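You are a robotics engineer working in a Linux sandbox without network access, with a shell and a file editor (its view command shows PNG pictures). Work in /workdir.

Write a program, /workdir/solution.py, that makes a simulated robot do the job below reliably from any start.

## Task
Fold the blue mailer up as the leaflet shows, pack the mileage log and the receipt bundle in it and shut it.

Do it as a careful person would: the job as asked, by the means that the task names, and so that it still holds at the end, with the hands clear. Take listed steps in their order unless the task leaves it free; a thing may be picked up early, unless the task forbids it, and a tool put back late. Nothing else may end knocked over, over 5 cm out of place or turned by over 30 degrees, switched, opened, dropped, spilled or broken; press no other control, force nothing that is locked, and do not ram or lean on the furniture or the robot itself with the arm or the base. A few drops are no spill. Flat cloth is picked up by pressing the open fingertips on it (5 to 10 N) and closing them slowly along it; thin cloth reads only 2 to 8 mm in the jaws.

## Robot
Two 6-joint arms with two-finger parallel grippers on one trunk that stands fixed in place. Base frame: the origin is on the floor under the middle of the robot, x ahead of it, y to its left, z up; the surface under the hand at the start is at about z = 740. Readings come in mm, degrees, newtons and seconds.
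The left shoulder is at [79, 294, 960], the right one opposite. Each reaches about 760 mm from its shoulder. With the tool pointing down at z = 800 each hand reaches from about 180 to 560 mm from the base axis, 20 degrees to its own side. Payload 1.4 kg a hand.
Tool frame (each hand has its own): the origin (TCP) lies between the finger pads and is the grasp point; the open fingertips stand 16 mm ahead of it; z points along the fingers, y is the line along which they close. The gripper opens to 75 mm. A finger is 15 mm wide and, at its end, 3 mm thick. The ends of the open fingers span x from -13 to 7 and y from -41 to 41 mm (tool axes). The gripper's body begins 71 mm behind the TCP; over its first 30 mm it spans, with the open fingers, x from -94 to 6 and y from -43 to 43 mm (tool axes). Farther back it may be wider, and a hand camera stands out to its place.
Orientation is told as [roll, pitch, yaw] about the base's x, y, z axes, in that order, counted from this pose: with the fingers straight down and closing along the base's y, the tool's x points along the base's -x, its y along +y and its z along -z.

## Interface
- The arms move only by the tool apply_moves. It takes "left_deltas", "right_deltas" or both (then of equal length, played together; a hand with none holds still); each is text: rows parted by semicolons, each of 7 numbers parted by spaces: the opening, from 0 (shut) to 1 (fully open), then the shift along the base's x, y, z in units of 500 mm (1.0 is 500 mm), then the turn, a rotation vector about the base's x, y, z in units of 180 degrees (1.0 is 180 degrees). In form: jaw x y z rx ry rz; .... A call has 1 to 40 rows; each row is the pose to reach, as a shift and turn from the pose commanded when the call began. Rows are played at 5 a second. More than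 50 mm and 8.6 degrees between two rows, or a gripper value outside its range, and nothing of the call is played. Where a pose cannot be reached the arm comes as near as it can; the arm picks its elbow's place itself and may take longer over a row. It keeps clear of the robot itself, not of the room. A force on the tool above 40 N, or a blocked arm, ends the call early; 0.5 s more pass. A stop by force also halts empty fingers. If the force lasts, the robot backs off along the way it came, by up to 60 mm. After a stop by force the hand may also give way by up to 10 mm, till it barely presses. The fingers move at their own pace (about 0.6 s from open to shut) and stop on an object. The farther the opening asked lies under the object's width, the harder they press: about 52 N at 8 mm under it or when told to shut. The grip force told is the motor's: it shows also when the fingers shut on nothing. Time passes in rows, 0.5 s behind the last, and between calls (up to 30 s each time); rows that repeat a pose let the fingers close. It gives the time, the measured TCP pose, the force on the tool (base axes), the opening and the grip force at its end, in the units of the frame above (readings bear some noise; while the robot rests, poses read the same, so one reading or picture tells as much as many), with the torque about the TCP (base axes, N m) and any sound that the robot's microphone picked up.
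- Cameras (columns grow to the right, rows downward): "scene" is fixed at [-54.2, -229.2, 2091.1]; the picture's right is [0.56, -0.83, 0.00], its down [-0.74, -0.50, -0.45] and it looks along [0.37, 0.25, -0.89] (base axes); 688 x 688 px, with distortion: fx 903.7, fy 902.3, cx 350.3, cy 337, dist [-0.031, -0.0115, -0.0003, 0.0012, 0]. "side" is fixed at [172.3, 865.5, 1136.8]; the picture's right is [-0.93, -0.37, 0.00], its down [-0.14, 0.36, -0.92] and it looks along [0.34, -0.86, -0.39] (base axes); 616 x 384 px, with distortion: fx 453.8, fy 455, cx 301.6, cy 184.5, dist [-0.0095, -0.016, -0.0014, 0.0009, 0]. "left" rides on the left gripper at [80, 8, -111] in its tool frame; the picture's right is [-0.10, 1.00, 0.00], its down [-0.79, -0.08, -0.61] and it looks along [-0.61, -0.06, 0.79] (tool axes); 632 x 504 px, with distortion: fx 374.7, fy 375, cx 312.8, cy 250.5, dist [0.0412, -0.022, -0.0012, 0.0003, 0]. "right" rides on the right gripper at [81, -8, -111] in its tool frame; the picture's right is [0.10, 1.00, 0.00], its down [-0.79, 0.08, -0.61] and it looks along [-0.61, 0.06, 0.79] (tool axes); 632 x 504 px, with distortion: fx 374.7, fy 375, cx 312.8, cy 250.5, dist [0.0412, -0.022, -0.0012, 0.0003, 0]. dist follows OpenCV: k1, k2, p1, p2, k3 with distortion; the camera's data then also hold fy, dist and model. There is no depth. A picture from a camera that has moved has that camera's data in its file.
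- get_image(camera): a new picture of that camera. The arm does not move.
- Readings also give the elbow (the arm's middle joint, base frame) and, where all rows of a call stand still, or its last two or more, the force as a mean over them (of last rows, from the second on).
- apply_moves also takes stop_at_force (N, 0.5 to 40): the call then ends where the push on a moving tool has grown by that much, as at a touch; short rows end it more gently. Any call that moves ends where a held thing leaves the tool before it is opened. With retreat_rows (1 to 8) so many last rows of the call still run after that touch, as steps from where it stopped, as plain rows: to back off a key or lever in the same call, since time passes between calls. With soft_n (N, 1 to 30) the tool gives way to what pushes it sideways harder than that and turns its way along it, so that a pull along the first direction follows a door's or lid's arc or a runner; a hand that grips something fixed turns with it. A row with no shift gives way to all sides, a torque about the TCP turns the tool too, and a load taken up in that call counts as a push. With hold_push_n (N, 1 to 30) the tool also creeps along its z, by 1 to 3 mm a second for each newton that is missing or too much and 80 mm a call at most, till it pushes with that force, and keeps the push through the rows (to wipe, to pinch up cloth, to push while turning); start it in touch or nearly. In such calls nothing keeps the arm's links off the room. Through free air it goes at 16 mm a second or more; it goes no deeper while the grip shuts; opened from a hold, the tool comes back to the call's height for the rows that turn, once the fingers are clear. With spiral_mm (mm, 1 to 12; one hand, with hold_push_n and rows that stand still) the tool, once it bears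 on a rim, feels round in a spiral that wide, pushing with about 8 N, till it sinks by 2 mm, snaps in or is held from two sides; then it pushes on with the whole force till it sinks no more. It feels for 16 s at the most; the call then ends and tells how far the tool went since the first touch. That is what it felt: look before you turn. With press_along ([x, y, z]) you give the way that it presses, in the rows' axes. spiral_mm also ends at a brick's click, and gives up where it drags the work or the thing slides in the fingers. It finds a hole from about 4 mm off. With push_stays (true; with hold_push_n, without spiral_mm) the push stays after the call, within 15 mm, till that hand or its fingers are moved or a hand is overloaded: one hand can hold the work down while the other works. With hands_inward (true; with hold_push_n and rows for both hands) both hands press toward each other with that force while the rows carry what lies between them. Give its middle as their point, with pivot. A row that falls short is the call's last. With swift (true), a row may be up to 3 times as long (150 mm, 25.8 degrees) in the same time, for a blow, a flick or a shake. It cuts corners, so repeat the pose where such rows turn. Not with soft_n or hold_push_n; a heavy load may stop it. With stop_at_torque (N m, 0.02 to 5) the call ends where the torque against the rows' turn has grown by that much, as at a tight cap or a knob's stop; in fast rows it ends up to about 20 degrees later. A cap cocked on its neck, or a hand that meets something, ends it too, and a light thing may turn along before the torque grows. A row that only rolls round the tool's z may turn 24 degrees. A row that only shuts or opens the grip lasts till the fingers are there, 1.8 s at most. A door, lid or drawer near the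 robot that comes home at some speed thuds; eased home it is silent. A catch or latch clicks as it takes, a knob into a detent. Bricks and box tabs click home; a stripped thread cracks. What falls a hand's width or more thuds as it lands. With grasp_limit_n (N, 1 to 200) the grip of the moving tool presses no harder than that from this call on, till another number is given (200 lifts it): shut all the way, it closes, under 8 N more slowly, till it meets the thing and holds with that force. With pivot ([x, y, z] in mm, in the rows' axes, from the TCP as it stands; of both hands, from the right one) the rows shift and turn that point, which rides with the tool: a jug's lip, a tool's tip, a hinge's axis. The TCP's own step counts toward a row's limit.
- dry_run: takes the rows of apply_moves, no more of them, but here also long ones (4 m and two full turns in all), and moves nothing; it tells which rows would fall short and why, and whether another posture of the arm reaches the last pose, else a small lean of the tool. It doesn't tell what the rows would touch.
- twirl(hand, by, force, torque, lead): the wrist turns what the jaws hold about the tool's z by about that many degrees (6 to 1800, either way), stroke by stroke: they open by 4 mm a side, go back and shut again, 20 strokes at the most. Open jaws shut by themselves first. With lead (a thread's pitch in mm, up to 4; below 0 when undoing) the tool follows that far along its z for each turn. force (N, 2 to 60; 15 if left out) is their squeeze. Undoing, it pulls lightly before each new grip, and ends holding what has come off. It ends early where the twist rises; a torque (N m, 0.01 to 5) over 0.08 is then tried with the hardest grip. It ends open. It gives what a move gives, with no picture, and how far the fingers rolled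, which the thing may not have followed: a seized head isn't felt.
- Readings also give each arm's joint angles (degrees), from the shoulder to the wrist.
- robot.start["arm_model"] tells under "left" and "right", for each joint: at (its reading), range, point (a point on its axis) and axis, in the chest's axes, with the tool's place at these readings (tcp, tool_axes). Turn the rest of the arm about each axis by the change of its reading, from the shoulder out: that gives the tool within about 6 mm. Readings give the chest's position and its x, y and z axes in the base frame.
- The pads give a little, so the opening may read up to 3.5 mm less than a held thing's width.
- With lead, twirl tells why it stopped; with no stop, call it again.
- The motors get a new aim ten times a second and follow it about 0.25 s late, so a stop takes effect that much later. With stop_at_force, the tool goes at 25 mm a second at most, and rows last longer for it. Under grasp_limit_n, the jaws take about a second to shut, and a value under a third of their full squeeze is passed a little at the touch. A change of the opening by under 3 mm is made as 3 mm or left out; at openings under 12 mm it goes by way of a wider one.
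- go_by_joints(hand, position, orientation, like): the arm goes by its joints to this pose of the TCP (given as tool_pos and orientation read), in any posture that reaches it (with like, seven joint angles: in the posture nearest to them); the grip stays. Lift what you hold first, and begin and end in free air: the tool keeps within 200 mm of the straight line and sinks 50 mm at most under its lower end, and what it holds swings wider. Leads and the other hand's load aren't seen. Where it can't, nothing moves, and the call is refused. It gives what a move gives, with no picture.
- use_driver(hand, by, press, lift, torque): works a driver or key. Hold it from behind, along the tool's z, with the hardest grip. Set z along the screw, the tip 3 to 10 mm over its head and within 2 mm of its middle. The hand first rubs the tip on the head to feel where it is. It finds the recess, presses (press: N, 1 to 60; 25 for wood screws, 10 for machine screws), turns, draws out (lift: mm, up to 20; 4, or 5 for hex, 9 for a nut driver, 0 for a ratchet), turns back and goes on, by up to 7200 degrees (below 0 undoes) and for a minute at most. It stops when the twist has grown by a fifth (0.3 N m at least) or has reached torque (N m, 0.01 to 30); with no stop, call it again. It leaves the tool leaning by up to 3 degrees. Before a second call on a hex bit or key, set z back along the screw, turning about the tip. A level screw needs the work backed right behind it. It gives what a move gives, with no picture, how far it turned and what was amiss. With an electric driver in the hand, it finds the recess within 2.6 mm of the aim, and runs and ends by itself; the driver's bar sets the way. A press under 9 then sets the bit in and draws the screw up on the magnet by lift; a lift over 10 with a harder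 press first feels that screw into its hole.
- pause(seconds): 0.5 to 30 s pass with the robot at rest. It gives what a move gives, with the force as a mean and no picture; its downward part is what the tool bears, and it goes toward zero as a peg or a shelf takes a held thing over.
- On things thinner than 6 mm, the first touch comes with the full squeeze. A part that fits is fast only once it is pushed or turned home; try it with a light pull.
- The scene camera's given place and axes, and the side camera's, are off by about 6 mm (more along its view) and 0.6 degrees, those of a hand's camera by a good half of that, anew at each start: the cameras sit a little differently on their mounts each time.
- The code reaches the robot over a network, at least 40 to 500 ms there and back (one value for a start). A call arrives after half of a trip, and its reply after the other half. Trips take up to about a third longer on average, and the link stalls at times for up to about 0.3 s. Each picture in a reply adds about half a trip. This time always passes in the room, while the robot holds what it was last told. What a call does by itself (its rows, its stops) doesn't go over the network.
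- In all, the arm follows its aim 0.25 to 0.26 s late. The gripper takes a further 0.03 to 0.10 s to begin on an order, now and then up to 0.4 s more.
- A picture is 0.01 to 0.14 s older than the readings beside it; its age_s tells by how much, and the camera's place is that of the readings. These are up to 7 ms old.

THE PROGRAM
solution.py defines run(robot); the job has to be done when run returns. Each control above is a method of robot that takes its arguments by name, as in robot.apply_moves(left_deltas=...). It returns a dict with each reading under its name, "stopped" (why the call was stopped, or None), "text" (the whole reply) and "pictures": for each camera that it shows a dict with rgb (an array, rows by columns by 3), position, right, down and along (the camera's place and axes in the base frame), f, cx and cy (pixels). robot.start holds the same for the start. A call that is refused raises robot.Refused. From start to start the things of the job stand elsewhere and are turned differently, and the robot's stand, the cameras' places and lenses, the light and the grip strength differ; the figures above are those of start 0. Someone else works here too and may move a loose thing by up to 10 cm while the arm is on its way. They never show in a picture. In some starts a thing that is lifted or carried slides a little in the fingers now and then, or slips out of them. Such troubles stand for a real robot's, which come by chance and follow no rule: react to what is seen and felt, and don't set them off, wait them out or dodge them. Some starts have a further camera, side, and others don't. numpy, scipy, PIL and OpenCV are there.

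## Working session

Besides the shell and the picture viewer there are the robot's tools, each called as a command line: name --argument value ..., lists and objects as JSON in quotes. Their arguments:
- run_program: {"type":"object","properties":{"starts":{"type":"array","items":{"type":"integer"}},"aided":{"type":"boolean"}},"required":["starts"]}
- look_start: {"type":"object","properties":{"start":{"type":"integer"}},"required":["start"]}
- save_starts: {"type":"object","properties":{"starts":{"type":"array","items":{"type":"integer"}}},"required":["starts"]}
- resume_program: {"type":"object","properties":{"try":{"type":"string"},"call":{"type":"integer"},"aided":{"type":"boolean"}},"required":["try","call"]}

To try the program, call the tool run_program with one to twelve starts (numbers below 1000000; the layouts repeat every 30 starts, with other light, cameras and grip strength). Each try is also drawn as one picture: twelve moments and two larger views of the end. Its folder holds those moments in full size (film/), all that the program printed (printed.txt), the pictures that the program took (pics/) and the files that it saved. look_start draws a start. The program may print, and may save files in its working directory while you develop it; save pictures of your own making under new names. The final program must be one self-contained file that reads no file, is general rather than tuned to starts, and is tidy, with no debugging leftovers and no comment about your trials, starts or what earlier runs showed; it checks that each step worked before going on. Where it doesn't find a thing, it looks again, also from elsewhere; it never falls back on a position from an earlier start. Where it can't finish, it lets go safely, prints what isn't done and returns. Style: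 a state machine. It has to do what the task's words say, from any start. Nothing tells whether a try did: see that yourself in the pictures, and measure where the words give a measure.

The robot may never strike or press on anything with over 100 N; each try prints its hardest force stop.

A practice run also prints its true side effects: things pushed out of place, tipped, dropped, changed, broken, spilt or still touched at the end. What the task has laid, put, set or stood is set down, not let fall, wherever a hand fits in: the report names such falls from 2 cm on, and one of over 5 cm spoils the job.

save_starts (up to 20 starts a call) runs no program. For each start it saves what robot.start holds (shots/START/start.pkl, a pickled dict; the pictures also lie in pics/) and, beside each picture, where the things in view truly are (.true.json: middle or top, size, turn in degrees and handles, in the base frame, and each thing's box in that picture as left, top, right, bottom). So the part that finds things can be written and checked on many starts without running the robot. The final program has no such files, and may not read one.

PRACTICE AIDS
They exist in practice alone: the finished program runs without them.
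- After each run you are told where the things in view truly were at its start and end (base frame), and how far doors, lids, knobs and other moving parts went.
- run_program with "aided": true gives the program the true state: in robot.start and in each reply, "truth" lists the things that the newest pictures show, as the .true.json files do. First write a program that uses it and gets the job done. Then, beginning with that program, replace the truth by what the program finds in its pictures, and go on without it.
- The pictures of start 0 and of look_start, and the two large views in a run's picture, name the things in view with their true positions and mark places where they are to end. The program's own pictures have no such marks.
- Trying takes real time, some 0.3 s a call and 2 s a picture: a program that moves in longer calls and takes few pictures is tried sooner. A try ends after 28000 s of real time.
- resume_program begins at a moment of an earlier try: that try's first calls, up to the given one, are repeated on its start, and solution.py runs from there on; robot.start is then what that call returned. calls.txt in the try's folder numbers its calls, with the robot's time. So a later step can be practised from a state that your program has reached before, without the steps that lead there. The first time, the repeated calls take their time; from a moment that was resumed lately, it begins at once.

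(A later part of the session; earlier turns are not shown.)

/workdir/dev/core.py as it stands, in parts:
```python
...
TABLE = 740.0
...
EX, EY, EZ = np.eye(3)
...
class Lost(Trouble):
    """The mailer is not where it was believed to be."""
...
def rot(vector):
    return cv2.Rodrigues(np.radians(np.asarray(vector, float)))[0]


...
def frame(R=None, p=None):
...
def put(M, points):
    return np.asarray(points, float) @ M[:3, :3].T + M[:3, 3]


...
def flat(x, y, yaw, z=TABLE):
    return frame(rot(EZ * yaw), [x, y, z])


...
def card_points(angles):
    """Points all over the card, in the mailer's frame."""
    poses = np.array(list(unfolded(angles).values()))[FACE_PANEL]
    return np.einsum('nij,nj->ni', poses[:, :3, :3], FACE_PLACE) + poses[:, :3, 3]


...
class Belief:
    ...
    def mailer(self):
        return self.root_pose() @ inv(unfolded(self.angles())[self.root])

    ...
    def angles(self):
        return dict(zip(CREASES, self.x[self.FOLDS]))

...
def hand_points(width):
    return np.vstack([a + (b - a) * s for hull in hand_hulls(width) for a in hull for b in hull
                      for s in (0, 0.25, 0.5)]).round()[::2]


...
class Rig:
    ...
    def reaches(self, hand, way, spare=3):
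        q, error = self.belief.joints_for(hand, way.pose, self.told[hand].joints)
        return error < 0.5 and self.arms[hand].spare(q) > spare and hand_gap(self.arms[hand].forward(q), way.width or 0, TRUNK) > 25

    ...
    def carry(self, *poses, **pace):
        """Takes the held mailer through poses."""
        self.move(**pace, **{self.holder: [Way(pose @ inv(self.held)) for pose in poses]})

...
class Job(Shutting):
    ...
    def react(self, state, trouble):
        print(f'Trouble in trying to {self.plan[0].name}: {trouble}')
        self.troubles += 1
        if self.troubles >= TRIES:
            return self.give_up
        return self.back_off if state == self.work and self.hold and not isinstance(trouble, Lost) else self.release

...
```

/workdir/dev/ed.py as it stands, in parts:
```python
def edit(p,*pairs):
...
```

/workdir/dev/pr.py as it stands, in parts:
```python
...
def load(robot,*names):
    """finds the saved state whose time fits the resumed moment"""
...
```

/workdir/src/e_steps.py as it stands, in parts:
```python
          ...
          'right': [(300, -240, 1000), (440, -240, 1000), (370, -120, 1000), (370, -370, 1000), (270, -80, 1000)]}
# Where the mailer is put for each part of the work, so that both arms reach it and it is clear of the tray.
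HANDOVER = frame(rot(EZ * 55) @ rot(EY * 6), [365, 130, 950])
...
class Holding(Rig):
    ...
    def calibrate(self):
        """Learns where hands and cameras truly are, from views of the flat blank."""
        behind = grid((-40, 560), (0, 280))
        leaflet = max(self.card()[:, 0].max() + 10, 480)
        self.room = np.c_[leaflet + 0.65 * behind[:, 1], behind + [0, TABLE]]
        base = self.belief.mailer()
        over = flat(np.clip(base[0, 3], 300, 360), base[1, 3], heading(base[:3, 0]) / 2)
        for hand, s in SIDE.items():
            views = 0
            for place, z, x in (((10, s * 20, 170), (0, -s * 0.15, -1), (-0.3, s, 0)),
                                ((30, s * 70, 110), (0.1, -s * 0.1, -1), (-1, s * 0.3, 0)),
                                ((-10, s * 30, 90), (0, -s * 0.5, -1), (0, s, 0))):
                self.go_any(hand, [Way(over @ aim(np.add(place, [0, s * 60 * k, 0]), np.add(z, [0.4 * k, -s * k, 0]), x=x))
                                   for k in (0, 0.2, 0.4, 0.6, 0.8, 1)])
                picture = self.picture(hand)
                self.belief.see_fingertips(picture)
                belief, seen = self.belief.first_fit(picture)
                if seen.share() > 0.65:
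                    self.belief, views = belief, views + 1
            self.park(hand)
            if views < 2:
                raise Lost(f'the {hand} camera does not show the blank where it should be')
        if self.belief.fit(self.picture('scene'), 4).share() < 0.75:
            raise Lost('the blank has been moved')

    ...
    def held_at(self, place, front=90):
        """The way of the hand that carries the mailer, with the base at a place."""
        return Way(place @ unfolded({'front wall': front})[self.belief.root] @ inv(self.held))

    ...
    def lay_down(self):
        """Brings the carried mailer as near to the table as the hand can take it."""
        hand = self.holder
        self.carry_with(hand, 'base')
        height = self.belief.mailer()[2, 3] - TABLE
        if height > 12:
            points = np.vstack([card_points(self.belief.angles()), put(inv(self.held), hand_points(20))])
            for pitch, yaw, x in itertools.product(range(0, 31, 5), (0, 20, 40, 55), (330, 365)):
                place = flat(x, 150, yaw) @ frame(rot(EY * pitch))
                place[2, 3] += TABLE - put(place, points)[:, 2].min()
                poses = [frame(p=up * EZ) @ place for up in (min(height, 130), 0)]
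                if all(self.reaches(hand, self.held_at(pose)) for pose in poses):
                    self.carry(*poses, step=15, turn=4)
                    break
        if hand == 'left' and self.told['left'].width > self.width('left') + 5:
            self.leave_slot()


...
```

```bash
cd /workdir/dev; python3 - <<'E'
from ed import edit
edit('e_steps.py',
("""        height = self.belief.mailer()[2, 3] - TABLE
        if height > 12:
            points = np.vstack([card_points(self.belief.angles()), put(inv(self.held), hand_points(20))])
            for pitch, yaw, x in itertools.product(range(0, 31, 5), (0, 20, 40, 55), (330, 365)):
                place = flat(x, 150, yaw) @ frame(rot(EY * pitch))
                place[2, 3] += TABLE - put(place, points)[:, 2].min()
                poses = [frame(p=up * EZ) @ place for up in (min(height, 130), 0)]
                if all(self.reaches(hand, self.held_at(pose)) for pose in poses):
                    self.carry(*poses, step=15, turn=4)
                    break
""","""        height, places = self.belief.mailer()[2, 3], []
        if height > TABLE + 12:
            points = np.vstack([card_points(self.belief.angles()), put(inv(self.held), hand_points(20))])
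            for pitch, yaw, x in itertools.product((0, 10, 20), (0, 20, 40, 55), (330, 365)):
                place = flat(x, 150, yaw) @ frame(rot(EY * pitch))
                far, _, up = put(place, points).T
                lowest = TABLE + np.max(TABLE + np.maximum(0, far - self.room[:, 0].min() - 20) / LEAFLET_SLOPE - up)
                places += [flat(x, 150, yaw, z) @ frame(rot(EY * pitch)) for z in np.arange(lowest, height, 20)]
            for place in sorted(places, key=lambda place: place[2, 3]):
                poses = [frame(p=min(height - place[2, 3], 100) * EZ) @ place, place]
                if all(self.reaches(hand, self.held_at(pose)) for pose in poses[::-1]):
                    self.carry(*poses, step=15, turn=4)
                    break
"""),
("leaflet + 0.65 * behind[:, 1]","leaflet + LEAFLET_SLOPE * behind[:, 1]"),
("# Where the mailer is put for each part","LEAFLET_SLOPE = 0.65  # the leaflet behind the work leans back by this much for its height\n# Where the mailer is put for each part"))
E
python3 mk.py; for bw in 85; do PRE="
_h=Holding.hold_base
def hb(s):
    s.belief.expect('back wall',$bw,3); _h(s)
for i in (0,1): PLAN[i]=PLAN[i]._replace(hold=hb)
" MARG=bw python3 fake.py 28 | grep -v LEAFLET | sed -n '1,4p;$p'; done
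cat > exp.py <<'E'
from pr import *
def run(robot):
    g=load(robot,'111_start28'); g.until='lears'
    g.run(g.react(g.work,Lost('probe')))
E
```

```text
bw t=116  R [-26.   -0.    1.5] q[ 49   2 121  -3  94 -55]: b=-2f fw=-3b lfe=-2f gap 232
fw t=147  R [-55.4 -48.   14.8] q[ 19   6 143 -49  34 -53]: fw=-2f rfe=4f gap 399
lears t=191  R [-46.5 -48.   17.5] q[ 57  64  65  37  71 -39]: fw=-2f rfe=4f gap 89
lraise t=218  L [-43.3  87.7 126.3] q[ -7  -8 135  33  87  -2]:   R [-46.2 -48.   17.5] q[ 58  63  67  34  73 -32]: fw=-3f rfe=4f gap 39
bw calibrate r m20(j3) e51 | bw hold_base l m12(j5) e115 | bw fold_back_wall l m9(j4) e109
```

resume_program --try "111_start28" --call 61 --aided true

```text
start 28: the program ran to its end; ended at 157 s after 38 calls; force stops 0; side effects: none; picture: runs/117_start28/film.png
truly, at the start (base frame, mm): blue mailer middle [359.0, 185.0, 741.0], turned -76.0 degrees; mileage log middle [508.0, -163.0, 752.0], turned 8.0 degrees; blue mailer inside top [363.0, 186.0, 743.0], turned -76.0 degrees; receipt bundle middle [514.0, -262.0, 752.0], turned -1.0 degrees; blue mailer front wall middle [288.0, 167.0, 741.0], turned to 0.0 degrees (shut 90.0, open 0.0); blue mailer back wall middle [431.0, 203.0, 741.0], turned to -0.0 degrees (shut 90.0, open 0.0); blue mailer right outer wall middle [387.0, 77.0, 741.0], turned to -0.0 degrees (shut 90.0, open 0.0); blue mailer right front ear middle [314.0, 70.0, 741.0], turned to -0.0 degrees (shut 90.0, open 0.0); blue mailer right back ear middle [454.0, 105.0, 741.0], turned to 0.0 degrees (shut 90.0, open 0.0); blue mailer right wall top middle [394.0, 47.0, 741.0], turned to -0.0 degrees (shut 90.0, open 0.0); blue mailer left outer wall middle [332.0,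 292.0, 741.0], turned to -0.0 degrees (shut 90.0, open 0.0); blue mailer left front ear middle [265.0, 264.0, 741.0], turned to -0.0 degrees (shut 90.0, open 0.0); blue mailer left back ear middle [405.0, 299.0, 741.0], turned to 0.0 degrees (shut 90.0, open 0.0); blue mailer right inner wall middle [401.0, 18.0, 741.0], turned to -0.0 degrees (shut 90.0, open 0.0); blue mailer lid middle [502.0, 220.0, 741.0], turned to -0.0 degrees (shut 90.0, open 0.0); blue mailer left wall top middle [325.0, 322.0, 741.0], turned to -0.0 degrees (shut 90.0, open 0.0)
truly, at the end (base frame, mm): blue mailer middle [252.0, -707.0, 81.0], turned 107.0 degrees; mileage log middle [508.0, -163.0, 752.0], turned 8.0 degrees; receipt bundle middle [514.0, -263.0, 752.0], turned -1.0 degrees; records tray middle [511.0, -213.0, 745.0], turned 4.0 degrees
truly, parts that move: blue mailer front wall turns from 90 (shut) to 0 (open) degrees: 0 at the start, -2.9 to 0.1 on the way, -2.9 at the end; blue mailer back wall turns from 90 (shut) to 0 (open) degrees: -0 at the start, -0 to 87 on the way, 80.9 at the end; blue mailer right outer wall turns from 90 (shut) to 0 (open) degrees: -0 at the start, -0.3 to -0 on the way, -0.3 at the end; blue mailer right front ear turns from 90 (shut) to 0 (open) degrees: -0 at the start, -0 to -0 on the way, -0 at the end; blue mailer right back ear turns from 90 (shut) to 0 (open) degrees: 0 at the start, -37.1 to 0 on the way, -37.1 at the end; blue mailer right wall top turns from 90 (shut) to 0 (open) degrees: -0 at the start, -0 to -0 on the way, -0 at the end; blue mailer left outer wall turns from 90 (shut) to 0 (open) degrees: -0 at the start, -0.3 to -0 on the way, -0.3 at the end; blue mailer left front ear turns from 90 (shut) to 0 (open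) degrees: -0 at the start, -0 to -0 on the way, 0 at the end
```

```bash
cd /workdir; W=240 ./lg | head -50
```

```text
/workdir/runs/117_start28
loaded 111_start28 pre_fw 1.2
!! fw work  call 61 snap 16
[TROUBLE] t=126 box [428, 34, 971] 26 tilt 44 bw=87 lbe=-37 rbe=-37
Trouble in trying to fold up the front wall: probe
   >> 146.4 ['heard: thud']
!! fw search search>search>find_mailer call 72 snap 21
[TROUBLE] t=146 box [252, -707, 81] 197 tilt 128 
Trouble in trying to fold up the front wall: the mailer is nowhere to be seen
!! fw search search>search>find_mailer call 79 snap 26
[TROUBLE] t=149 box [252, -707, 81] 197 tilt 128 
Trouble in trying to fold up the front wall: the mailer is nowhere to be seen
!! fw search search>search>find_mailer call 86 snap 31
[TROUBLE] t=152 box [252, -707, 81] 197 tilt 128 
Trouble in trying to fold up the front wall: the mailer is nowhere to be seen
!! fw search search>search>find_mailer call 93 snap 36
[TROUBLE] t=154 box [252, -707, 81] 197 tilt 128 
Trouble in trying to fold up the front wall: the mailer is nowhere to be seen
Not done: fold up the front wall, turn in the left ears, raise the left side, right the back wall, lock the left side, turn in the right ears, raise the right side, lock the right side, pack the mileage log, pack the receipt bundle, fold th
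trouble65=65 trouble76=76 trouble83=83 trouble90=90 trouble97=97 
```

```bash
cd /workdir; ls; ls dev | head -100; wc -l src/*.py; cat dev/exp.py; cat solution.py; ls runs | tail -20
```

```text
dev
lg
ll
pics
runs
shots
solution.py
src
start0
__pycache__
allfake.sh
avg.py
body.py
cal22.pkl
calfit.py
calfit2.py
calre.py
clear.py
core.py
core086.py
core111.py
dbg.py
design.py
dv.py
e1.py
ed.py
ev1.py
ev2.py
ev3.py
exp.py
exp_right.py
fa.py
fake.py
fitk.py
ho2.py
ho3.py
inhand.py
it1.py
it2.py
it3.py
it4.py
itemcases.pkl
items.py
lagfit.py
lagfit2.py
lagfit3.py
lay.py
ld1.py
ld2.py
ld3.py
ld4.py
ld5.py
ld6.py
lib.py
lid1.py
lid2.py
logcases.pkl
logrect.py
lr2.py
lr3.py
lr4.py
mk.py
o1.py
o2.py
o3.py
o4.py
o5.py
o6.py
o7.py
o8.py
opt.py
ov.py
p1.py
p2.py
p3.py
p4.py
pk1.py
pk2.py
pp.py
pr.py
q1.py
rect.py
sc2.py
sc3.py
sc4.py
scan.sh
sheet.py
src_086
src_093
src_104
src_110
src_111
stub.py
t1.py
t2.py
t3.py
t9.py
tips.py
top.py
top2.py
tray.py
vis0.py
which
zoom.py
  165 src/a_geom.py
  147 src/b_mailer.py
  357 src/c_vision.py
   47 src/c_witems.py
  351 src/d_rig.py
  833 src/e_steps.py
  111 src/f_machine.py
 2011 total
from pr import *
def run(robot):
    g=load(robot,'111_start28'); g.until='lears'
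    g.run(g.react(g.work,Lost('probe')))
import sys; sys.path.insert(0,'/workdir/dev')
import exp
def run(robot):
    import io, contextlib, traceback
    with open('log.txt','w') as f, contextlib.redirect_stdout(f):
        try: exp.run(robot)
        except Exception: print(traceback.format_exc()[-700:])
105_start5
106_start5
107_start15
108_start15
109_start5
110_start5
111_start15
111_start18
111_start19
111_start24
111_start26
111_start28
111_start29
111_start9
112_start19
113_start19
114_start28
115_start28
116_start28
117_start28
```

```bash
cd /workdir; cat src/a_geom.py src/b_mailer.py src/d_rig.py
```

```text
import contextlib
import copy
import functools
import itertools
import math
import re
from collections import namedtuple

import cv2
import numpy as np
from numpy.linalg import inv, norm
from scipy.spatial import ConvexHull
from scipy.spatial.distance import cdist

TABLE = 740.0
HANDS = ('left', 'right')
OTHER = {'left': 'right', 'right': 'left'}
SIDE = {'left': 1, 'right': -1}
EX, EY, EZ = np.eye(3)


class Trouble(Exception):
    """A step did not work out."""


class Lost(Trouble):
    """The mailer is not where it was believed to be."""


# ---------------------------------------------------------------- geometry (mm, degrees)

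def sin(a):
    return math.sin(math.radians(a))


def cos(a):
    return math.cos(math.radians(a))


def unit(v):
    v = np.asarray(v, float)
    return v / norm(v, axis=-1, keepdims=True)


def rot(vector):
    return cv2.Rodrigues(np.radians(np.asarray(vector, float)))[0]


def rotvec(R):
    return np.degrees(cv2.Rodrigues(np.ascontiguousarray(R[:3, :3]))[0].ravel())


def frame(R=None, p=None):
    M = np.eye(4)
    if R is not None:
        M[:3, :3] = R
    if p is not None:
        M[:3, 3] = p
    return M


def about(point, vector):
    R = rot(vector)
    return frame(R, point - R @ point)


def put(M, points):
    return np.asarray(points, float) @ M[:3, :3].T + M[:3, 3]


def between(A, B, s):
    return frame(rot(s * rotvec(B[:3, :3] @ A[:3, :3].T)) @ A[:3, :3], A[:3, 3] + s * (B[:3, 3] - A[:3, 3]))


def blend(table, key):
    """Interpolates between the rows of a table."""
    return np.array([np.interp(key, list(table), column) for column in zip(*table.values())])


def apart(A, B):
    return norm(A[:3, 3] - B[:3, 3]), norm(rotvec(A[:3, :3] @ B[:3, :3].T))


def heading(v):
    return math.degrees(math.atan2(v[1], v[0]))


def flat(x, y, yaw, z=TABLE):
    return frame(rot(EZ * yaw), [x, y, z])


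def squared_up(R):
    u, _, vt = np.linalg.svd(R)
    return u @ vt


DOWN = np.diag([-1.0, 1.0, -1.0])


def from_rpy(rpy):
    return rot(EZ * rpy[2]) @ rot(EY * rpy[1]) @ rot(EX * rpy[0]) @ DOWN


def to_rpy(pose):
    R = pose[:3, :3] @ DOWN
    return [heading(R[2, [2, 1]]), -math.degrees(math.asin(R[2, 0])), heading(R[:, 0])]


# ---------------------------------------------------------------- arm

JOINTS = [0, 1, 3, 4, 5, 6]
SERVO_STIFFNESS = np.array([80, 80, 80, 10, 10, 10.0])  # N m per radian
TIP = np.array([1.0, 0.0, 16.0])


class Arm:
    """Kinematics of one arm as its motors read it."""

    def __init__(self, model, chest):
        self.at = np.array(model['at'], float)[JOINTS]
        self.limits = np.array(model['range'], float)[JOINTS]
        self.points = np.array(model['point'], float)[JOINTS] + chest
        self.axes = unit(np.array(model['axis'], float)[JOINTS])
        self.tool = frame(squared_up(np.array(model['tool_axes'], float).T), np.array(model['tcp']) + chest)

    def chain(self, q):
        """Tool pose, and a point on and the direction of each joint's axis."""
        M, points, axes = np.eye(4), [], []
        for point, axis, turn in zip(self.points, self.axes, q - self.at):
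            points.append(put(M, point))
            axes.append(M[:3, :3] @ axis)
            M = M @ about(point, axis * turn)
        return M @ self.tool, np.array(points), np.array(axes)

    def forward(self, q):
        return self.chain(q)[0]

    def solve(self, pose, near):
        """Joint angles for a pose, and what is left of the error."""
        best = self.descend(pose, near)
        for swing in (-60, 60):
            if best[1] > 0.5:
                best = min(best, self.descend(pose, np.array([near[0], 10, 120, swing, 45, 0])), key=lambda found: found[1])
        return best

    def descend(self, pose, q):
        for _ in range(40):
            M, points, axes = self.chain(q)
            error = np.r_[pose[:3, 3] - M[:3, 3], 200 * np.radians(rotvec(pose[:3, :3] @ M[:3, :3].T))]
            if np.abs(error).max() < 0.03:
                break
            J = np.vstack([np.cross(axes, M[:3, 3] - points).T, 200 * axes.T])
            step = np.degrees(np.linalg.solve(J.T @ J + 25 * np.eye(6), J.T @ error))
            q = np.clip(q + step * min(1, 25 / np.abs(step).max()), *self.limits.T)
        return q, norm(error)

    def spare(self, q):
        """Degrees left to the nearest joint limit."""
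        return np.minimum(q - self.limits[:, 0], self.limits[:, 1] - q).min()

    def give(self, q, force, at):
        """How far the soft joints give way while the tool's point `at` pushes with a force."""
        M, points, axes = self.chain(q)
        return np.degrees(np.cross(axes, put(M, at) - points) @ force / 1000 / SERVO_STIFFNESS)


# ---------------------------------------------------------------- mailer
# Its frame: origin under the middle of the base, x toward the lid, y to the left, z up.

CARD = 3.0
WALL_X, WALL_H = 46.5, 55.0
EAR_Y, OUTER_Y, TOP_Y, INNER_Y, STRIP_END = 79.9, 83.3, 138.3, 145.2, 198.0
LID_X, TUCK_X, WING_Y, SLOT_Y = 101.5, 191.0, 72.0, 76.3

# hinge: a point of the crease; out: the way the panel runs from it; cuts: its cut edges, counterclockwise.
Panel = namedtuple('Panel', 'parent hinge out outline cuts')


def both_sides(half):
    return [(x, -y) for x, y in half[::-1] if y] + half


def build_panels():
    panels = {}

    def add(name, parent, hinge, out, cuts, sx=1, sy=1):
        cuts = [np.array(cut, float)[::sx * sy] * [sx, sy] for cut in cuts[::sx * sy]]
        panels[name] = Panel(parent, np.array([hinge[0] * sx, hinge[1] * sy, CARD / 2]),
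                             np.array([out[0] * sx, out[1] * sy, 0.0]), np.vstack(cuts), cuts)

    def corners(*points):
        return [[p] for p in points]

    add('base', None, (0, 0), (1, 0),
        corners((WALL_X, -OUTER_Y), (WALL_X, OUTER_Y), (-WALL_X, OUTER_Y), (-WALL_X, -OUTER_Y)))
    rim = both_sides([(90.7, 0), (91.5, 4.2), (93.8, 7.8), (97.3, 10.1), (101.5, 11), (101.5, EAR_Y)])
    add('front wall', 'base', (WALL_X, 0), (1, 0), [[(WALL_X, -EAR_Y)], rim, [(WALL_X, EAR_Y)]], sx=-1)
    add('back wall', 'base', (WALL_X, 0), (1, 0),
        corners((WALL_X, -EAR_Y), (LID_X, -EAR_Y), (LID_X, EAR_Y), (WALL_X, EAR_Y)))
    add('lid', 'back wall', (LID_X, 0), (1, 0),
        corners((LID_X, -WING_Y), (TUCK_X, -WING_Y), (TUCK_X, WING_Y), (LID_X, WING_Y)))
    add('tuck flap', 'lid', (TUCK_X, 0), (1, 0),
        [both_sides([(241, 43), (238.7, 53), (233.5, 60.5), (226, 65.4), (217, 67), (TUCK_X, 67)])])
    ear = [(99.3, EAR_Y), (98.6, 97), (84, 122), (54, 122), (50, 118), (50, EAR_Y)]
    wing = [(185.3, WING_Y), (170, 117.5), (143, 117.5), (135, 112.5), (128, 107.5), (121, 101.8), (115.5, 96.3),
            (111, 90.5), (107.8, 85.5), (105.6, 79), (104.8, WING_Y)]
    for hand, s in SIDE.items():
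        add(hand + ' front ear', 'front wall', (0, EAR_Y), (0, 1), [ear], sx=-1, sy=s)
        add(hand + ' back ear', 'back wall', (0, EAR_Y), (0, 1), [ear], sy=s)
        add(hand + ' lid wing', 'lid', (0, WING_Y), (0, 1), [wing], sy=s)
        add(hand + ' outer wall', 'base', (0, OUTER_Y), (0, 1),
            [[(48, OUTER_Y), (48, TOP_Y)], [(-48, TOP_Y), (-48, OUTER_Y)]], sy=s)
        add(hand + ' wall top', hand + ' outer wall', (0, TOP_Y), (0, 1),
            [[(44, TOP_Y), (44, INNER_Y)], [(-44, INNER_Y), (-44, TOP_Y)]], sy=s)
        add(hand + ' inner wall', hand + ' wall top', (0, INNER_Y), (0, 1),
            [[(44, INNER_Y), (41, STRIP_END), (11, STRIP_END)], [(-11, STRIP_END), (-41, STRIP_END), (-44, INNER_Y)]],
            sy=s)
    return panels


PANELS = build_panels()
NAMES = list(PANELS)
CREASES = NAMES[1:]


def lineage(name):
    return [] if name == 'base' else lineage(PANELS[name].parent) + [name]


def unfolded(angles):
    """Each panel's pose in the mailer's frame, given the fold angles by name."""
    poses = {'base': np.eye(4)}
    for name in CREASES:
        panel = PANELS[name]
        poses[name] = poses[panel.parent] @ about(panel.hinge, np.cross(panel.out, EZ) * angles.get(name, 0))
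    return poses


def edge_samples():
    """Points along all edges of the flat blank's panels: panel number, place, outward direction, whether it is a cut."""
    slots = [np.array([(-11, -2.5), (-11, 2.5), (11, 2.5), (11, -2.5), (-11, -2.5)]) + [0, s * SLOT_Y] for s in (1, -1)]
    lines = [('base', slot, True) for slot in slots]
    for name in CREASES:
        panel = PANELS[name]
        lines += [(name, cut, True) for cut in panel.cuts]
        lines += [(name, panel.outline[[-1, 0]], False), (panel.parent, panel.outline[[0, -1]], False)]
    samples = []
    for name, line, cut in lines:
        for a, b in zip(line, line[1:]):
            n = max(1, int(norm(b - a) / (4 if cut else 8)))
            samples += [(NAMES.index(name), [*(a + (b - a) * (i + 0.5) / n), CARD / 2], np.cross([*unit(b - a), 0], EZ), cut)
                        for i in range(n)]
    return map(np.array, zip(*samples))


def panel_map():
    """The flat blank at two pixels a millimetre, each pixel holding its panel's number (255 outside)."""
    image = np.full((1000, 1000), 255, np.uint8)
    for k, name in enumerate(NAMES):
        cv2.fillPoly(image, [np.round((PANELS[name].outline + 250) * 2).astype(np.int32)], k)
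    return image


EDGE_PANEL, EDGE_PLACE, EDGE_OUT, EDGE_CUT = edge_samples()
PANEL_MAP = panel_map()
CARRIED = np.array([[crease in lineage(name) for crease in CREASES] for name in NAMES], int)


def panel_at(points):
    index = np.clip(np.round((points[..., :2] + 250) * 2), 0, 999).astype(int)
    return PANEL_MAP[index[..., 1], index[..., 0]]


def first_hit(poses, eye, targets):
    """For rays from the eye: the share of the way to each target at which they meet a panel, and which."""
    share, which = np.full(len(targets), np.inf), np.full(len(targets), -1)
    for k, name in enumerate(NAMES):
        back = inv(poses[name])
        start, way = put(back, eye), (targets - eye) @ back[:3, :3].T
        s = (CARD / 2 - start[2]) / np.where(np.abs(way[:, 2]) < 1e-6, 1e-6, way[:, 2])
        hit = (s > 0) & (s < share) & (panel_at(start + way * s[:, None]) == k)
        share[hit], which[hit] = s[hit], k
    return share, which


def face_samples(step=10):
    places = np.mgrid[-100:241:step, -195:196:step].reshape(2, -1).T.astype(float)
    places = places[panel_at(places) != 255]
    rim = np.flatnonzero(EDGE_CUT)[::2]
    return np.r_[panel_at(places), EDGE_PANEL[rim]], np.vstack([np.c_[places, [CARD / 2] * len(places)], EDGE_PLACE[rim]])


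FACE_PANEL, FACE_PLACE = face_samples()


def card_points(angles):
    """Points all over the card, in the mailer's frame."""
    poses = np.array(list(unfolded(angles).values()))[FACE_PANEL]
    return np.einsum('nij,nj->ni', poses[:, :3, :3], FACE_PLACE) + poses[:, :3, 3]


def fold_axes(name, angle):
    """At a fold angle: the way the panel runs from its crease and the way it folds, in its parent's frame."""
    out = PANELS[name].out
    return out * cos(angle) + EZ * sin(angle), EZ * cos(angle) - out * sin(angle)


def crease_moment(name, angle):
    """N mm that it takes to fold a crease this far."""
    length = {'wall': 160 if 'outer' not in name and 'inner' not in name else 92, 'lid': 144, 'flap': 134, 'ear': 49,
              'wing': 80, 'top': 88}[name.split()[-1]]
    return 1.3 * length * max(0, min(1, angle / 15))

# ---------------------------------------------------------------- the robot

FULL_WIDTH = 75.0
# pose: where the tool truly is to be; width: the opening in mm; loads: pairs of a force that it exerts and where.
Way = namedtuple('Way', 'pose width loads', defaults=(None, ()))
# What the motors are told.
Order = namedtuple('Order', 'pose width joints')


def rows_between(a, b, step, turn):
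    count = max(1, math.ceil(max(np.max(np.divide(apart(a[hand].pose, b[hand].pose), [step, turn])) for hand in a) - 1e-6))
    return [{hand: Order(between(a[hand].pose, b[hand].pose, s), *(u + s * (v - u) for u, v in zip(a[hand][1:], b[hand][1:])))
             for hand in a} for s in np.arange(1, count + 1) / count]


def row_text(start, order):
    shift, turn = order.pose[:3, 3] - start.pose[:3, 3], rotvec(order.pose[:3, :3] @ start.pose[:3, :3].T)
    return ' '.join(f'{v:.6f}' for v in (np.clip(order.width / FULL_WIDTH, 0, 1), *shift / 500, *turn / 180))


def aim(place, z, x=None, y=None, at=TIP):
    """Tool pose with its point `at` on a place, pointing along z, its x or y as near as can be to the one given."""
    z = unit(z)
    y = unit(np.cross(z, x if y is None else np.cross(y, z)))
    R = np.array([np.cross(y, z), y, z]).T
    return frame(R, np.asarray(place, float) - R @ at)


def lean(tilt, toward, camera):
    """A hand with the fingers down and its camera toward one heading, then tilted toward another."""
    upright = aim([0, 0, 0], -EZ, x=[cos(camera), sin(camera), 0])[:3, :3]
    return rot(tilt * np.array([-sin(toward), cos(toward), 0])) @ upright


def pad(finger, width):
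    """The end of one finger's pad in the tool's frame."""
    return TIP + [0, finger * width / 2, 0]


def shifted(way, by):
    return way._replace(pose=frame(p=by) @ way.pose, loads=())


def raised(way, height):
    return shifted(way, height * EZ)


def drawn_back(way, length):
    return shifted(way, -length * way.pose[:3, 2])


def pressing(way, force):
    return way._replace(loads=[(np.asarray(force, float), TIP)])


def thrusting(way, force):
    return pressing(way, force * way.pose[:3, 2])


def grid(*ranges, step=20):
    axes = [np.linspace(a, b, 1 + math.ceil((b - a) / step)) for a, b in ranges]
    return np.stack(np.meshgrid(*axes), -1).reshape(-1, len(ranges))


TRUNK = np.vstack([grid((160, 160), (-440, 440), (790, 850)), grid((60, 160), (-440, 440), (850, 850))])


@functools.cache
def hand_planes(width):
    return [np.unique(ConvexHull(hull).equations.round(4), axis=0) for hull in hand_hulls(width)]


@functools.cache
def hand_points(width):
    return np.vstack([a + (b - a) * s for hull in hand_hulls(width) for a in hull for b in hull
                      for s in (0, 0.25, 0.5)]).round()[::2]


@functools.cache
def finger_points(width):
    return np.vstack([np.linspace(a, b, 50) for hull in hand_hulls(width)[:2] for a, b in itertools.combinations(hull, 2)])


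def hand_gap(pose, width, points):
    """How far a hand stays from a cloud of points."""
    local = put(inv(pose), points)
    local = local[np.abs(local - [0, 0, -90]).max(1) < 190]
    return min((local @ planes[:, :3].T + planes[:, 3]).max(1).min(initial=90) for planes in hand_planes(round(width)))


class Rig:
    """Moves the hands to true poses and keeps the belief up to date."""

    def __init__(self, robot):
        self.robot, self.reading = robot, robot.start
        chest = np.array(robot.start['chest position'], float).round()
        self.arms = {hand: Arm(robot.start['arm_model'][hand], chest) for hand in HANDS}
        self.belief = Belief(self.arms)
        self.holder = None  # the hand that grips the mailer
        self.hold = None  # the method that gave it its hold
        self.held = None  # where the mailer is in that hand, unless it stands on the table
        self.load = None  # what the right hand has picked up to pack
        self.room = np.zeros((0, 3))  # points of what stands behind the work
        self.clicks, self.clicks_before, self.put_in = 0, {}, set()
        self.told = {hand: Order(self.read_pose(hand), FULL_WIDTH, self.joints(hand)) for hand in HANDS}
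        self.goal = {hand: Way(self.tool(hand), FULL_WIDTH) for hand in HANDS}
        self.astray = set(HANDS)  # hands whose commanded pose is only roughly known

    def listen(self, reply):
        self.clicks += sum(line.count('click') for line in reply['text'].splitlines() if line.startswith('heard'))
        return reply

    def read_pose(self, hand):
        return frame(from_rpy(self.reading[hand + '_orientation']), self.reading[hand + '_tool_pos'])

    def joints(self, hand):
        return self.arms[hand].solve(self.read_pose(hand), np.array(self.reading[hand + '_joint angles'])[JOINTS])[0]

    def width(self, hand):
        return self.reading[hand + '_width']

    def tool(self, hand):
        return self.belief.tool(hand, self.joints(hand))

    def order_for(self, hand, way, last):
        """What to command so that the soft arm comes to lie as the way asks."""
        q, error = self.belief.joints_for(hand, way.pose, last.joints)
        if error > 2 or self.arms[hand].spare(q) < 1:
            raise Trouble(f'the {hand} hand cannot reach {way.pose[:3, 3].round()}')
        q = q + sum(self.arms[hand].give(q, force, at) for force, at in way.loads)
        return Order(self.arms[hand].forward(q), last.width if way.width is None else way.width, q)

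    def halfway(self, hand, a, b):
        """Midway between two orders, turned the way round that the wrist allows."""
        q = (a.joints + b.joints) / 2
        return Order(frame(self.arms[hand].forward(q)[:3, :3], (a.pose[:3, 3] + b.pose[:3, 3]) / 2), (a.width + b.width) / 2, q)

    def move(self, step=12, turn=5, hold=0, **paths):
        """Takes one hand or both through lists of ways, by at most `step` mm and `turn` degrees a row."""
        orders = [{hand: self.told[hand] for hand in paths}]
        for i in range(max(map(len, paths.values()))):
            last = orders[-1]
            order = {hand: self.order_for(hand, ways[min(i, len(ways) - 1)], last[hand]) for hand, ways in paths.items()}
            if max(np.abs(order[hand].joints - last[hand].joints).max() for hand in paths) > 90:
                orders.append({hand: self.halfway(hand, last[hand], order[hand]) for hand in paths})
            orders.append(order)
        for hand, ways in paths.items():
            self.goal[hand] = ways[-1]._replace(width=orders[-1][hand].width)
        rows = [row for a, b in zip(orders, orders[1:]) for row in rows_between(a, b, step, turn)] + orders[-1:] * hold
        hitches = 0
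        while rows:
            played, why = self.play(rows[:40])
            rows = rows[played:]
            if why:
                hitches += 1
                trouble = self.trouble_with(why, paths, hitches)
                if trouble:
                    self.goal.update({hand: Way(self.tool(hand), self.told[hand].width) for hand in paths})
                    raise trouble
                for hand in set(HANDS) - set(paths):
                    if self.goal[hand].loads:
                        self.move(**{hand: [self.goal[hand]]})
                rows = rows_between({hand: self.told[hand] for hand in paths}, rows[0], 12, 5) + rows[1:]

    def trouble_with(self, why, moving, hitches):
        """Nothing is amiss if card slid out of fingers that only push it, or if the resting hand felt a jolt."""
        named = re.search(r'\((\w+) hand\)', why)
        hand, slipped = named and named[1], 'left the tool' in why
        if slipped and self.load and hand == 'right':
            self.load = None
            return Trouble('the load slipped out of the fingers')
        if slipped and hand == self.holder:
            self.carry_with(None)
            return Lost('the mailer slipped out of the fingers')
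        if hitches > 8 or not slipped and hand in (None, *moving):
            return Trouble(f'a move was cut short: {why}')

    def play(self, rows):
        """One call. Returns how many rows are done and why it stopped, if it did."""
        rest = {hand: self.measured(hand) for hand in HANDS}
        self.reading = self.listen(self.robot.apply_moves(**{
            hand + '_deltas': ';'.join(row_text(self.told[hand], row[hand]) for row in rows) for hand in rows[0]}))
        self.told.update(rows[-1])
        if self.held is not None:
            self.belief.put_root(self.tool(self.holder) @ self.held)
        why, done = self.reading['stopped'], len(rows)
        if why:
            # A stop sets the aim of both hands to where they are.
            row = re.search(r'row (\d+)', why)
            done = min(done, int(row[1]) if row else 1) - 1
            self.told.update({hand: self.measured(hand)._replace(width=rows[done][hand].width) if hand in rows[0]
                              else rest[hand] for hand in HANDS})
            self.astray = set(HANDS)
        elif 'out of reach' in self.reading['text']:
            # A row that falls short is the call's last.
            short = re.findall(r'row (\d+):.*short by ([\d.]+) mm and ([\d.]+) deg', self.reading['text'])
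            done, *miss = np.array(short or [(done, 99, 99)], float).max(0).astype(int)
            self.told.update({hand: order._replace(joints=self.joints(hand)) for hand, order in rows[done - 1].items()})
            self.astray |= set(rows[0])
            why = None if max(miss) < 6 else 'out of reach'
        return done, why

    def measured(self, hand):
        return Order(self.read_pose(hand), self.told[hand].width, self.joints(hand))

    def reaches(self, hand, way, spare=3):
        q, error = self.belief.joints_for(hand, way.pose, self.told[hand].joints)
        return error < 0.5 and self.arms[hand].spare(q) > spare and hand_gap(self.arms[hand].forward(q), way.width or 0, TRUNK) > 25

    def arm_points(self, hand, q):
        """Points along the forearm and the wrist."""
        joints = self.arms[hand].chain(q + self.belief.x[Belief.OFFSETS[hand]])[1]
        return np.vstack([np.linspace(joints[2], joints[3], 7), joints[4:]])

    def arm_hulls(self, hand):
        joints = self.arms[hand].chain(self.joints(hand) + self.belief.x[Belief.OFFSETS[hand]])[1]
        ball = unit([v for v in itertools.product((-1, 0, 1), repeat=3) if any(v)])
        return [np.vstack([a + 45 * ball, b + 45 * ball]) for a, b in zip(joints, joints[1:])]

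    def route_gap(self, hand, route, width, things):
        """The least room that hand and arm have on the way, leaving out where it begins and ends."""
        other = OTHER[hand]
        beside = put(self.tool(other), hand_points(round(self.told[other].width)))
        other_arm, gaps = self.arm_points(other, self.told[other].joints), []
        for q in route:
            pose, arm = self.belief.tool(hand, q), self.arm_points(hand, q)
            gaps.append(min(hand_gap(pose, width, things), hand_gap(self.arms[hand].forward(q), width, TRUNK) - 16,
                            hand_gap(pose, width, beside) - 14, hand_gap(pose, width, other_arm) - 55,
                            put(pose, hand_points(round(width)))[:, 2].min() - TABLE,
                            cdist(arm, things).min() - 45, cdist(arm, beside).min() - 55, cdist(arm, other_arm).min() - 100))
        return np.min(np.array(gaps) - np.minimum(0, np.minimum(gaps[0], gaps[-1]) - 16))

    def card(self):
        return put(self.belief.mailer(), card_points(self.belief.angles()))

    def route(self, hand, way):
        """Ways through the air that take an empty hand there, round whatever is in between."""
        here = self.goal[hand]._replace(loads=())
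        way = way._replace(width=here.width if way.width is None else way.width, loads=())
        things = np.vstack([self.card(), self.room])
        outward = [0, SIDE[hand], 0.6]
        detours = [lambda w: w, lambda w: drawn_back(w, 70), lambda w: raised(w, 90),
                   lambda w: shifted(drawn_back(w, 40), np.multiply(outward, 100)), lambda w: raised(drawn_back(w, 70), 130)]
        pairs = sorted(itertools.product(range(len(detours)), repeat=2), key=sum)
        best = (-np.inf, None)
        for stops in ([[detours[a](here), detours[b](way)] for a, b in pairs]
                      + [[detours[a](here), self.parked(hand), detours[b](way)] for a, b in pairs]):
            route = [self.told[hand].joints]
            try:
                for stop in stops + [way]:
                    q = self.order_for(hand, stop, Order(None, 0, route[-1])).joints
                    route += list(np.linspace(route[-1], q, 1 + math.ceil(np.abs(q - route[-1]).max() / 5 - 0.01))[1:])
            except Trouble:
                continue
            gap = self.route_gap(hand, route, max(here.width, way.width), things)
            if gap > best[0]:
                best = (gap, route)
            if gap > 14:
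                break
        return [Way(self.belief.tool(hand, q), way.width) for q in best[1][1:]] + [way] if best[0] > 0 else []

    def go(self, hand, way):
        route = self.route(hand, way)
        if not route:
            raise Trouble(f'the {hand} hand finds no clear way to {way.pose[:3, 3].round()}')
        self.move(step=40, turn=8, **{hand: route})

    def go_any(self, hand, ways):
        """Goes to the first of the ways that can be reached."""
        for way in ways:
            if self.reaches(hand, way) and self.route(hand, way):
                return self.go(hand, way)
        raise Trouble(f'the {hand} hand finds no clear way to {ways[0].pose[:3, 3].round()}')

    def parked(self, hand):
        return Way(frame(lean(0, 0, 180 + SIDE[hand] * 30), [270, SIDE[hand] * 430, 950]))

    def park(self, *hands):
        for hand in hands:
            self.go(hand, self.parked(hand))
            if hand in self.astray:
                pose, _, q = self.told[hand]
                self.reading = self.robot.go_by_joints(hand=hand, position=pose[:3, 3].tolist(), orientation=to_rpy(pose),
                                                       like=np.insert(q, 2, 0).tolist())
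                self.astray.discard(hand)

    def at(self, place, R, width=None, point=TIP):
        """A way given in the mailer's frame."""
        return Way(self.belief.mailer() @ frame(R, np.asarray(place, float) - R @ point), width)

    def against(self, name, angle, spot, R, gap=0, angles=None):
        """The way in which shut fingers, turned as R in the mailer's frame, push a panel to an angle from outside.
        The spot is a point of the panel as it lies flat."""
        panel = unfolded({**self.belief.angles(), **(angles or {}), name: angle})[name]
        pose = frame(R, put(panel, [*spot, 0]) - R @ TIP)
        points = put(inv(panel) @ pose, finger_points(0))
        points = points[(panel_at(points) == NAMES.index(name)) & (points[:, 2] < 30)]
        first = points[points[:, 2].argmax()]
        pose = self.belief.mailer() @ frame(p=-panel[:3, 2] * (first[2] + gap)) @ pose
        lever = (first - PANELS[name].hinge) @ PANELS[name].out
        force = self.belief.mailer()[:3, :3] @ panel[:3, 2] * crease_moment(name, angle) / lever
        return Way(pose, 0, [] if gap else [(force, TIP)])

    def carry(self, *poses, **pace):
        """Takes the held mailer through poses."""
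        self.move(**pace, **{self.holder: [Way(pose @ inv(self.held)) for pose in poses]})

    def look(self, camera, guesses=(), reach=25):
        self.belief, seen = self.belief.after(self.picture(camera), reach, guesses)
        if seen.fails():
            raise Lost(f'the {camera} camera does not show the mailer where it should be')
        if self.held is not None:
            self.carry_with(self.holder)
        return seen

    def measure(self, camera, name, *angles):
        """Looks how far a crease is folded, with some angles in mind."""
        self.look(camera, [(name, angle) for angle in angles])

    def wait(self, seconds):
        self.reading = self.listen(self.robot.pause(seconds=seconds))

    def grip(self, hand, width):
        self.move(hold=3, **{hand: [self.goal[hand]._replace(width=width)]})

    def pinch(self, hand, least=1):
        self.grip(hand, 0)
        if self.width(hand) < least:
            raise Lost(f'the {hand} fingers have shut on nothing')

    def relax(self, hand):
        self.move(hold=1, **{hand: [self.goal[hand]._replace(loads=())]})

    def carry_with(self, hand, panel=None):
        self.belief.hang_from(panel or self.belief.root)
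        self.holder, self.held = hand, inv(self.tool(hand)) @ self.belief.root_pose() if hand else None

    def picture(self, camera):
        picture = Picture(camera, self.listen(self.robot.get_image(camera=camera))['pictures'][camera])
        if camera in HANDS:
            picture.mount = inv(self.read_pose(camera)) @ picture.pose
            picture.joints, picture.width = self.joints(camera), self.width(camera)
        back = inv(self.belief.camera(picture))
        for hand in HANDS:
            hulls = hand_hulls(self.width(hand))[:3 if hand == camera else None]
            picture.hide([put(back @ self.tool(hand), hull) for hull in hulls], 15 if camera in HANDS else 7)
        picture.hide([put(back, TRUNK)], 21 if camera in HANDS else 3)
        if camera == 'scene':
            picture.hide([put(back, hull) for hand in HANDS for hull in self.arm_hulls(hand)], 3)
        return picture
```

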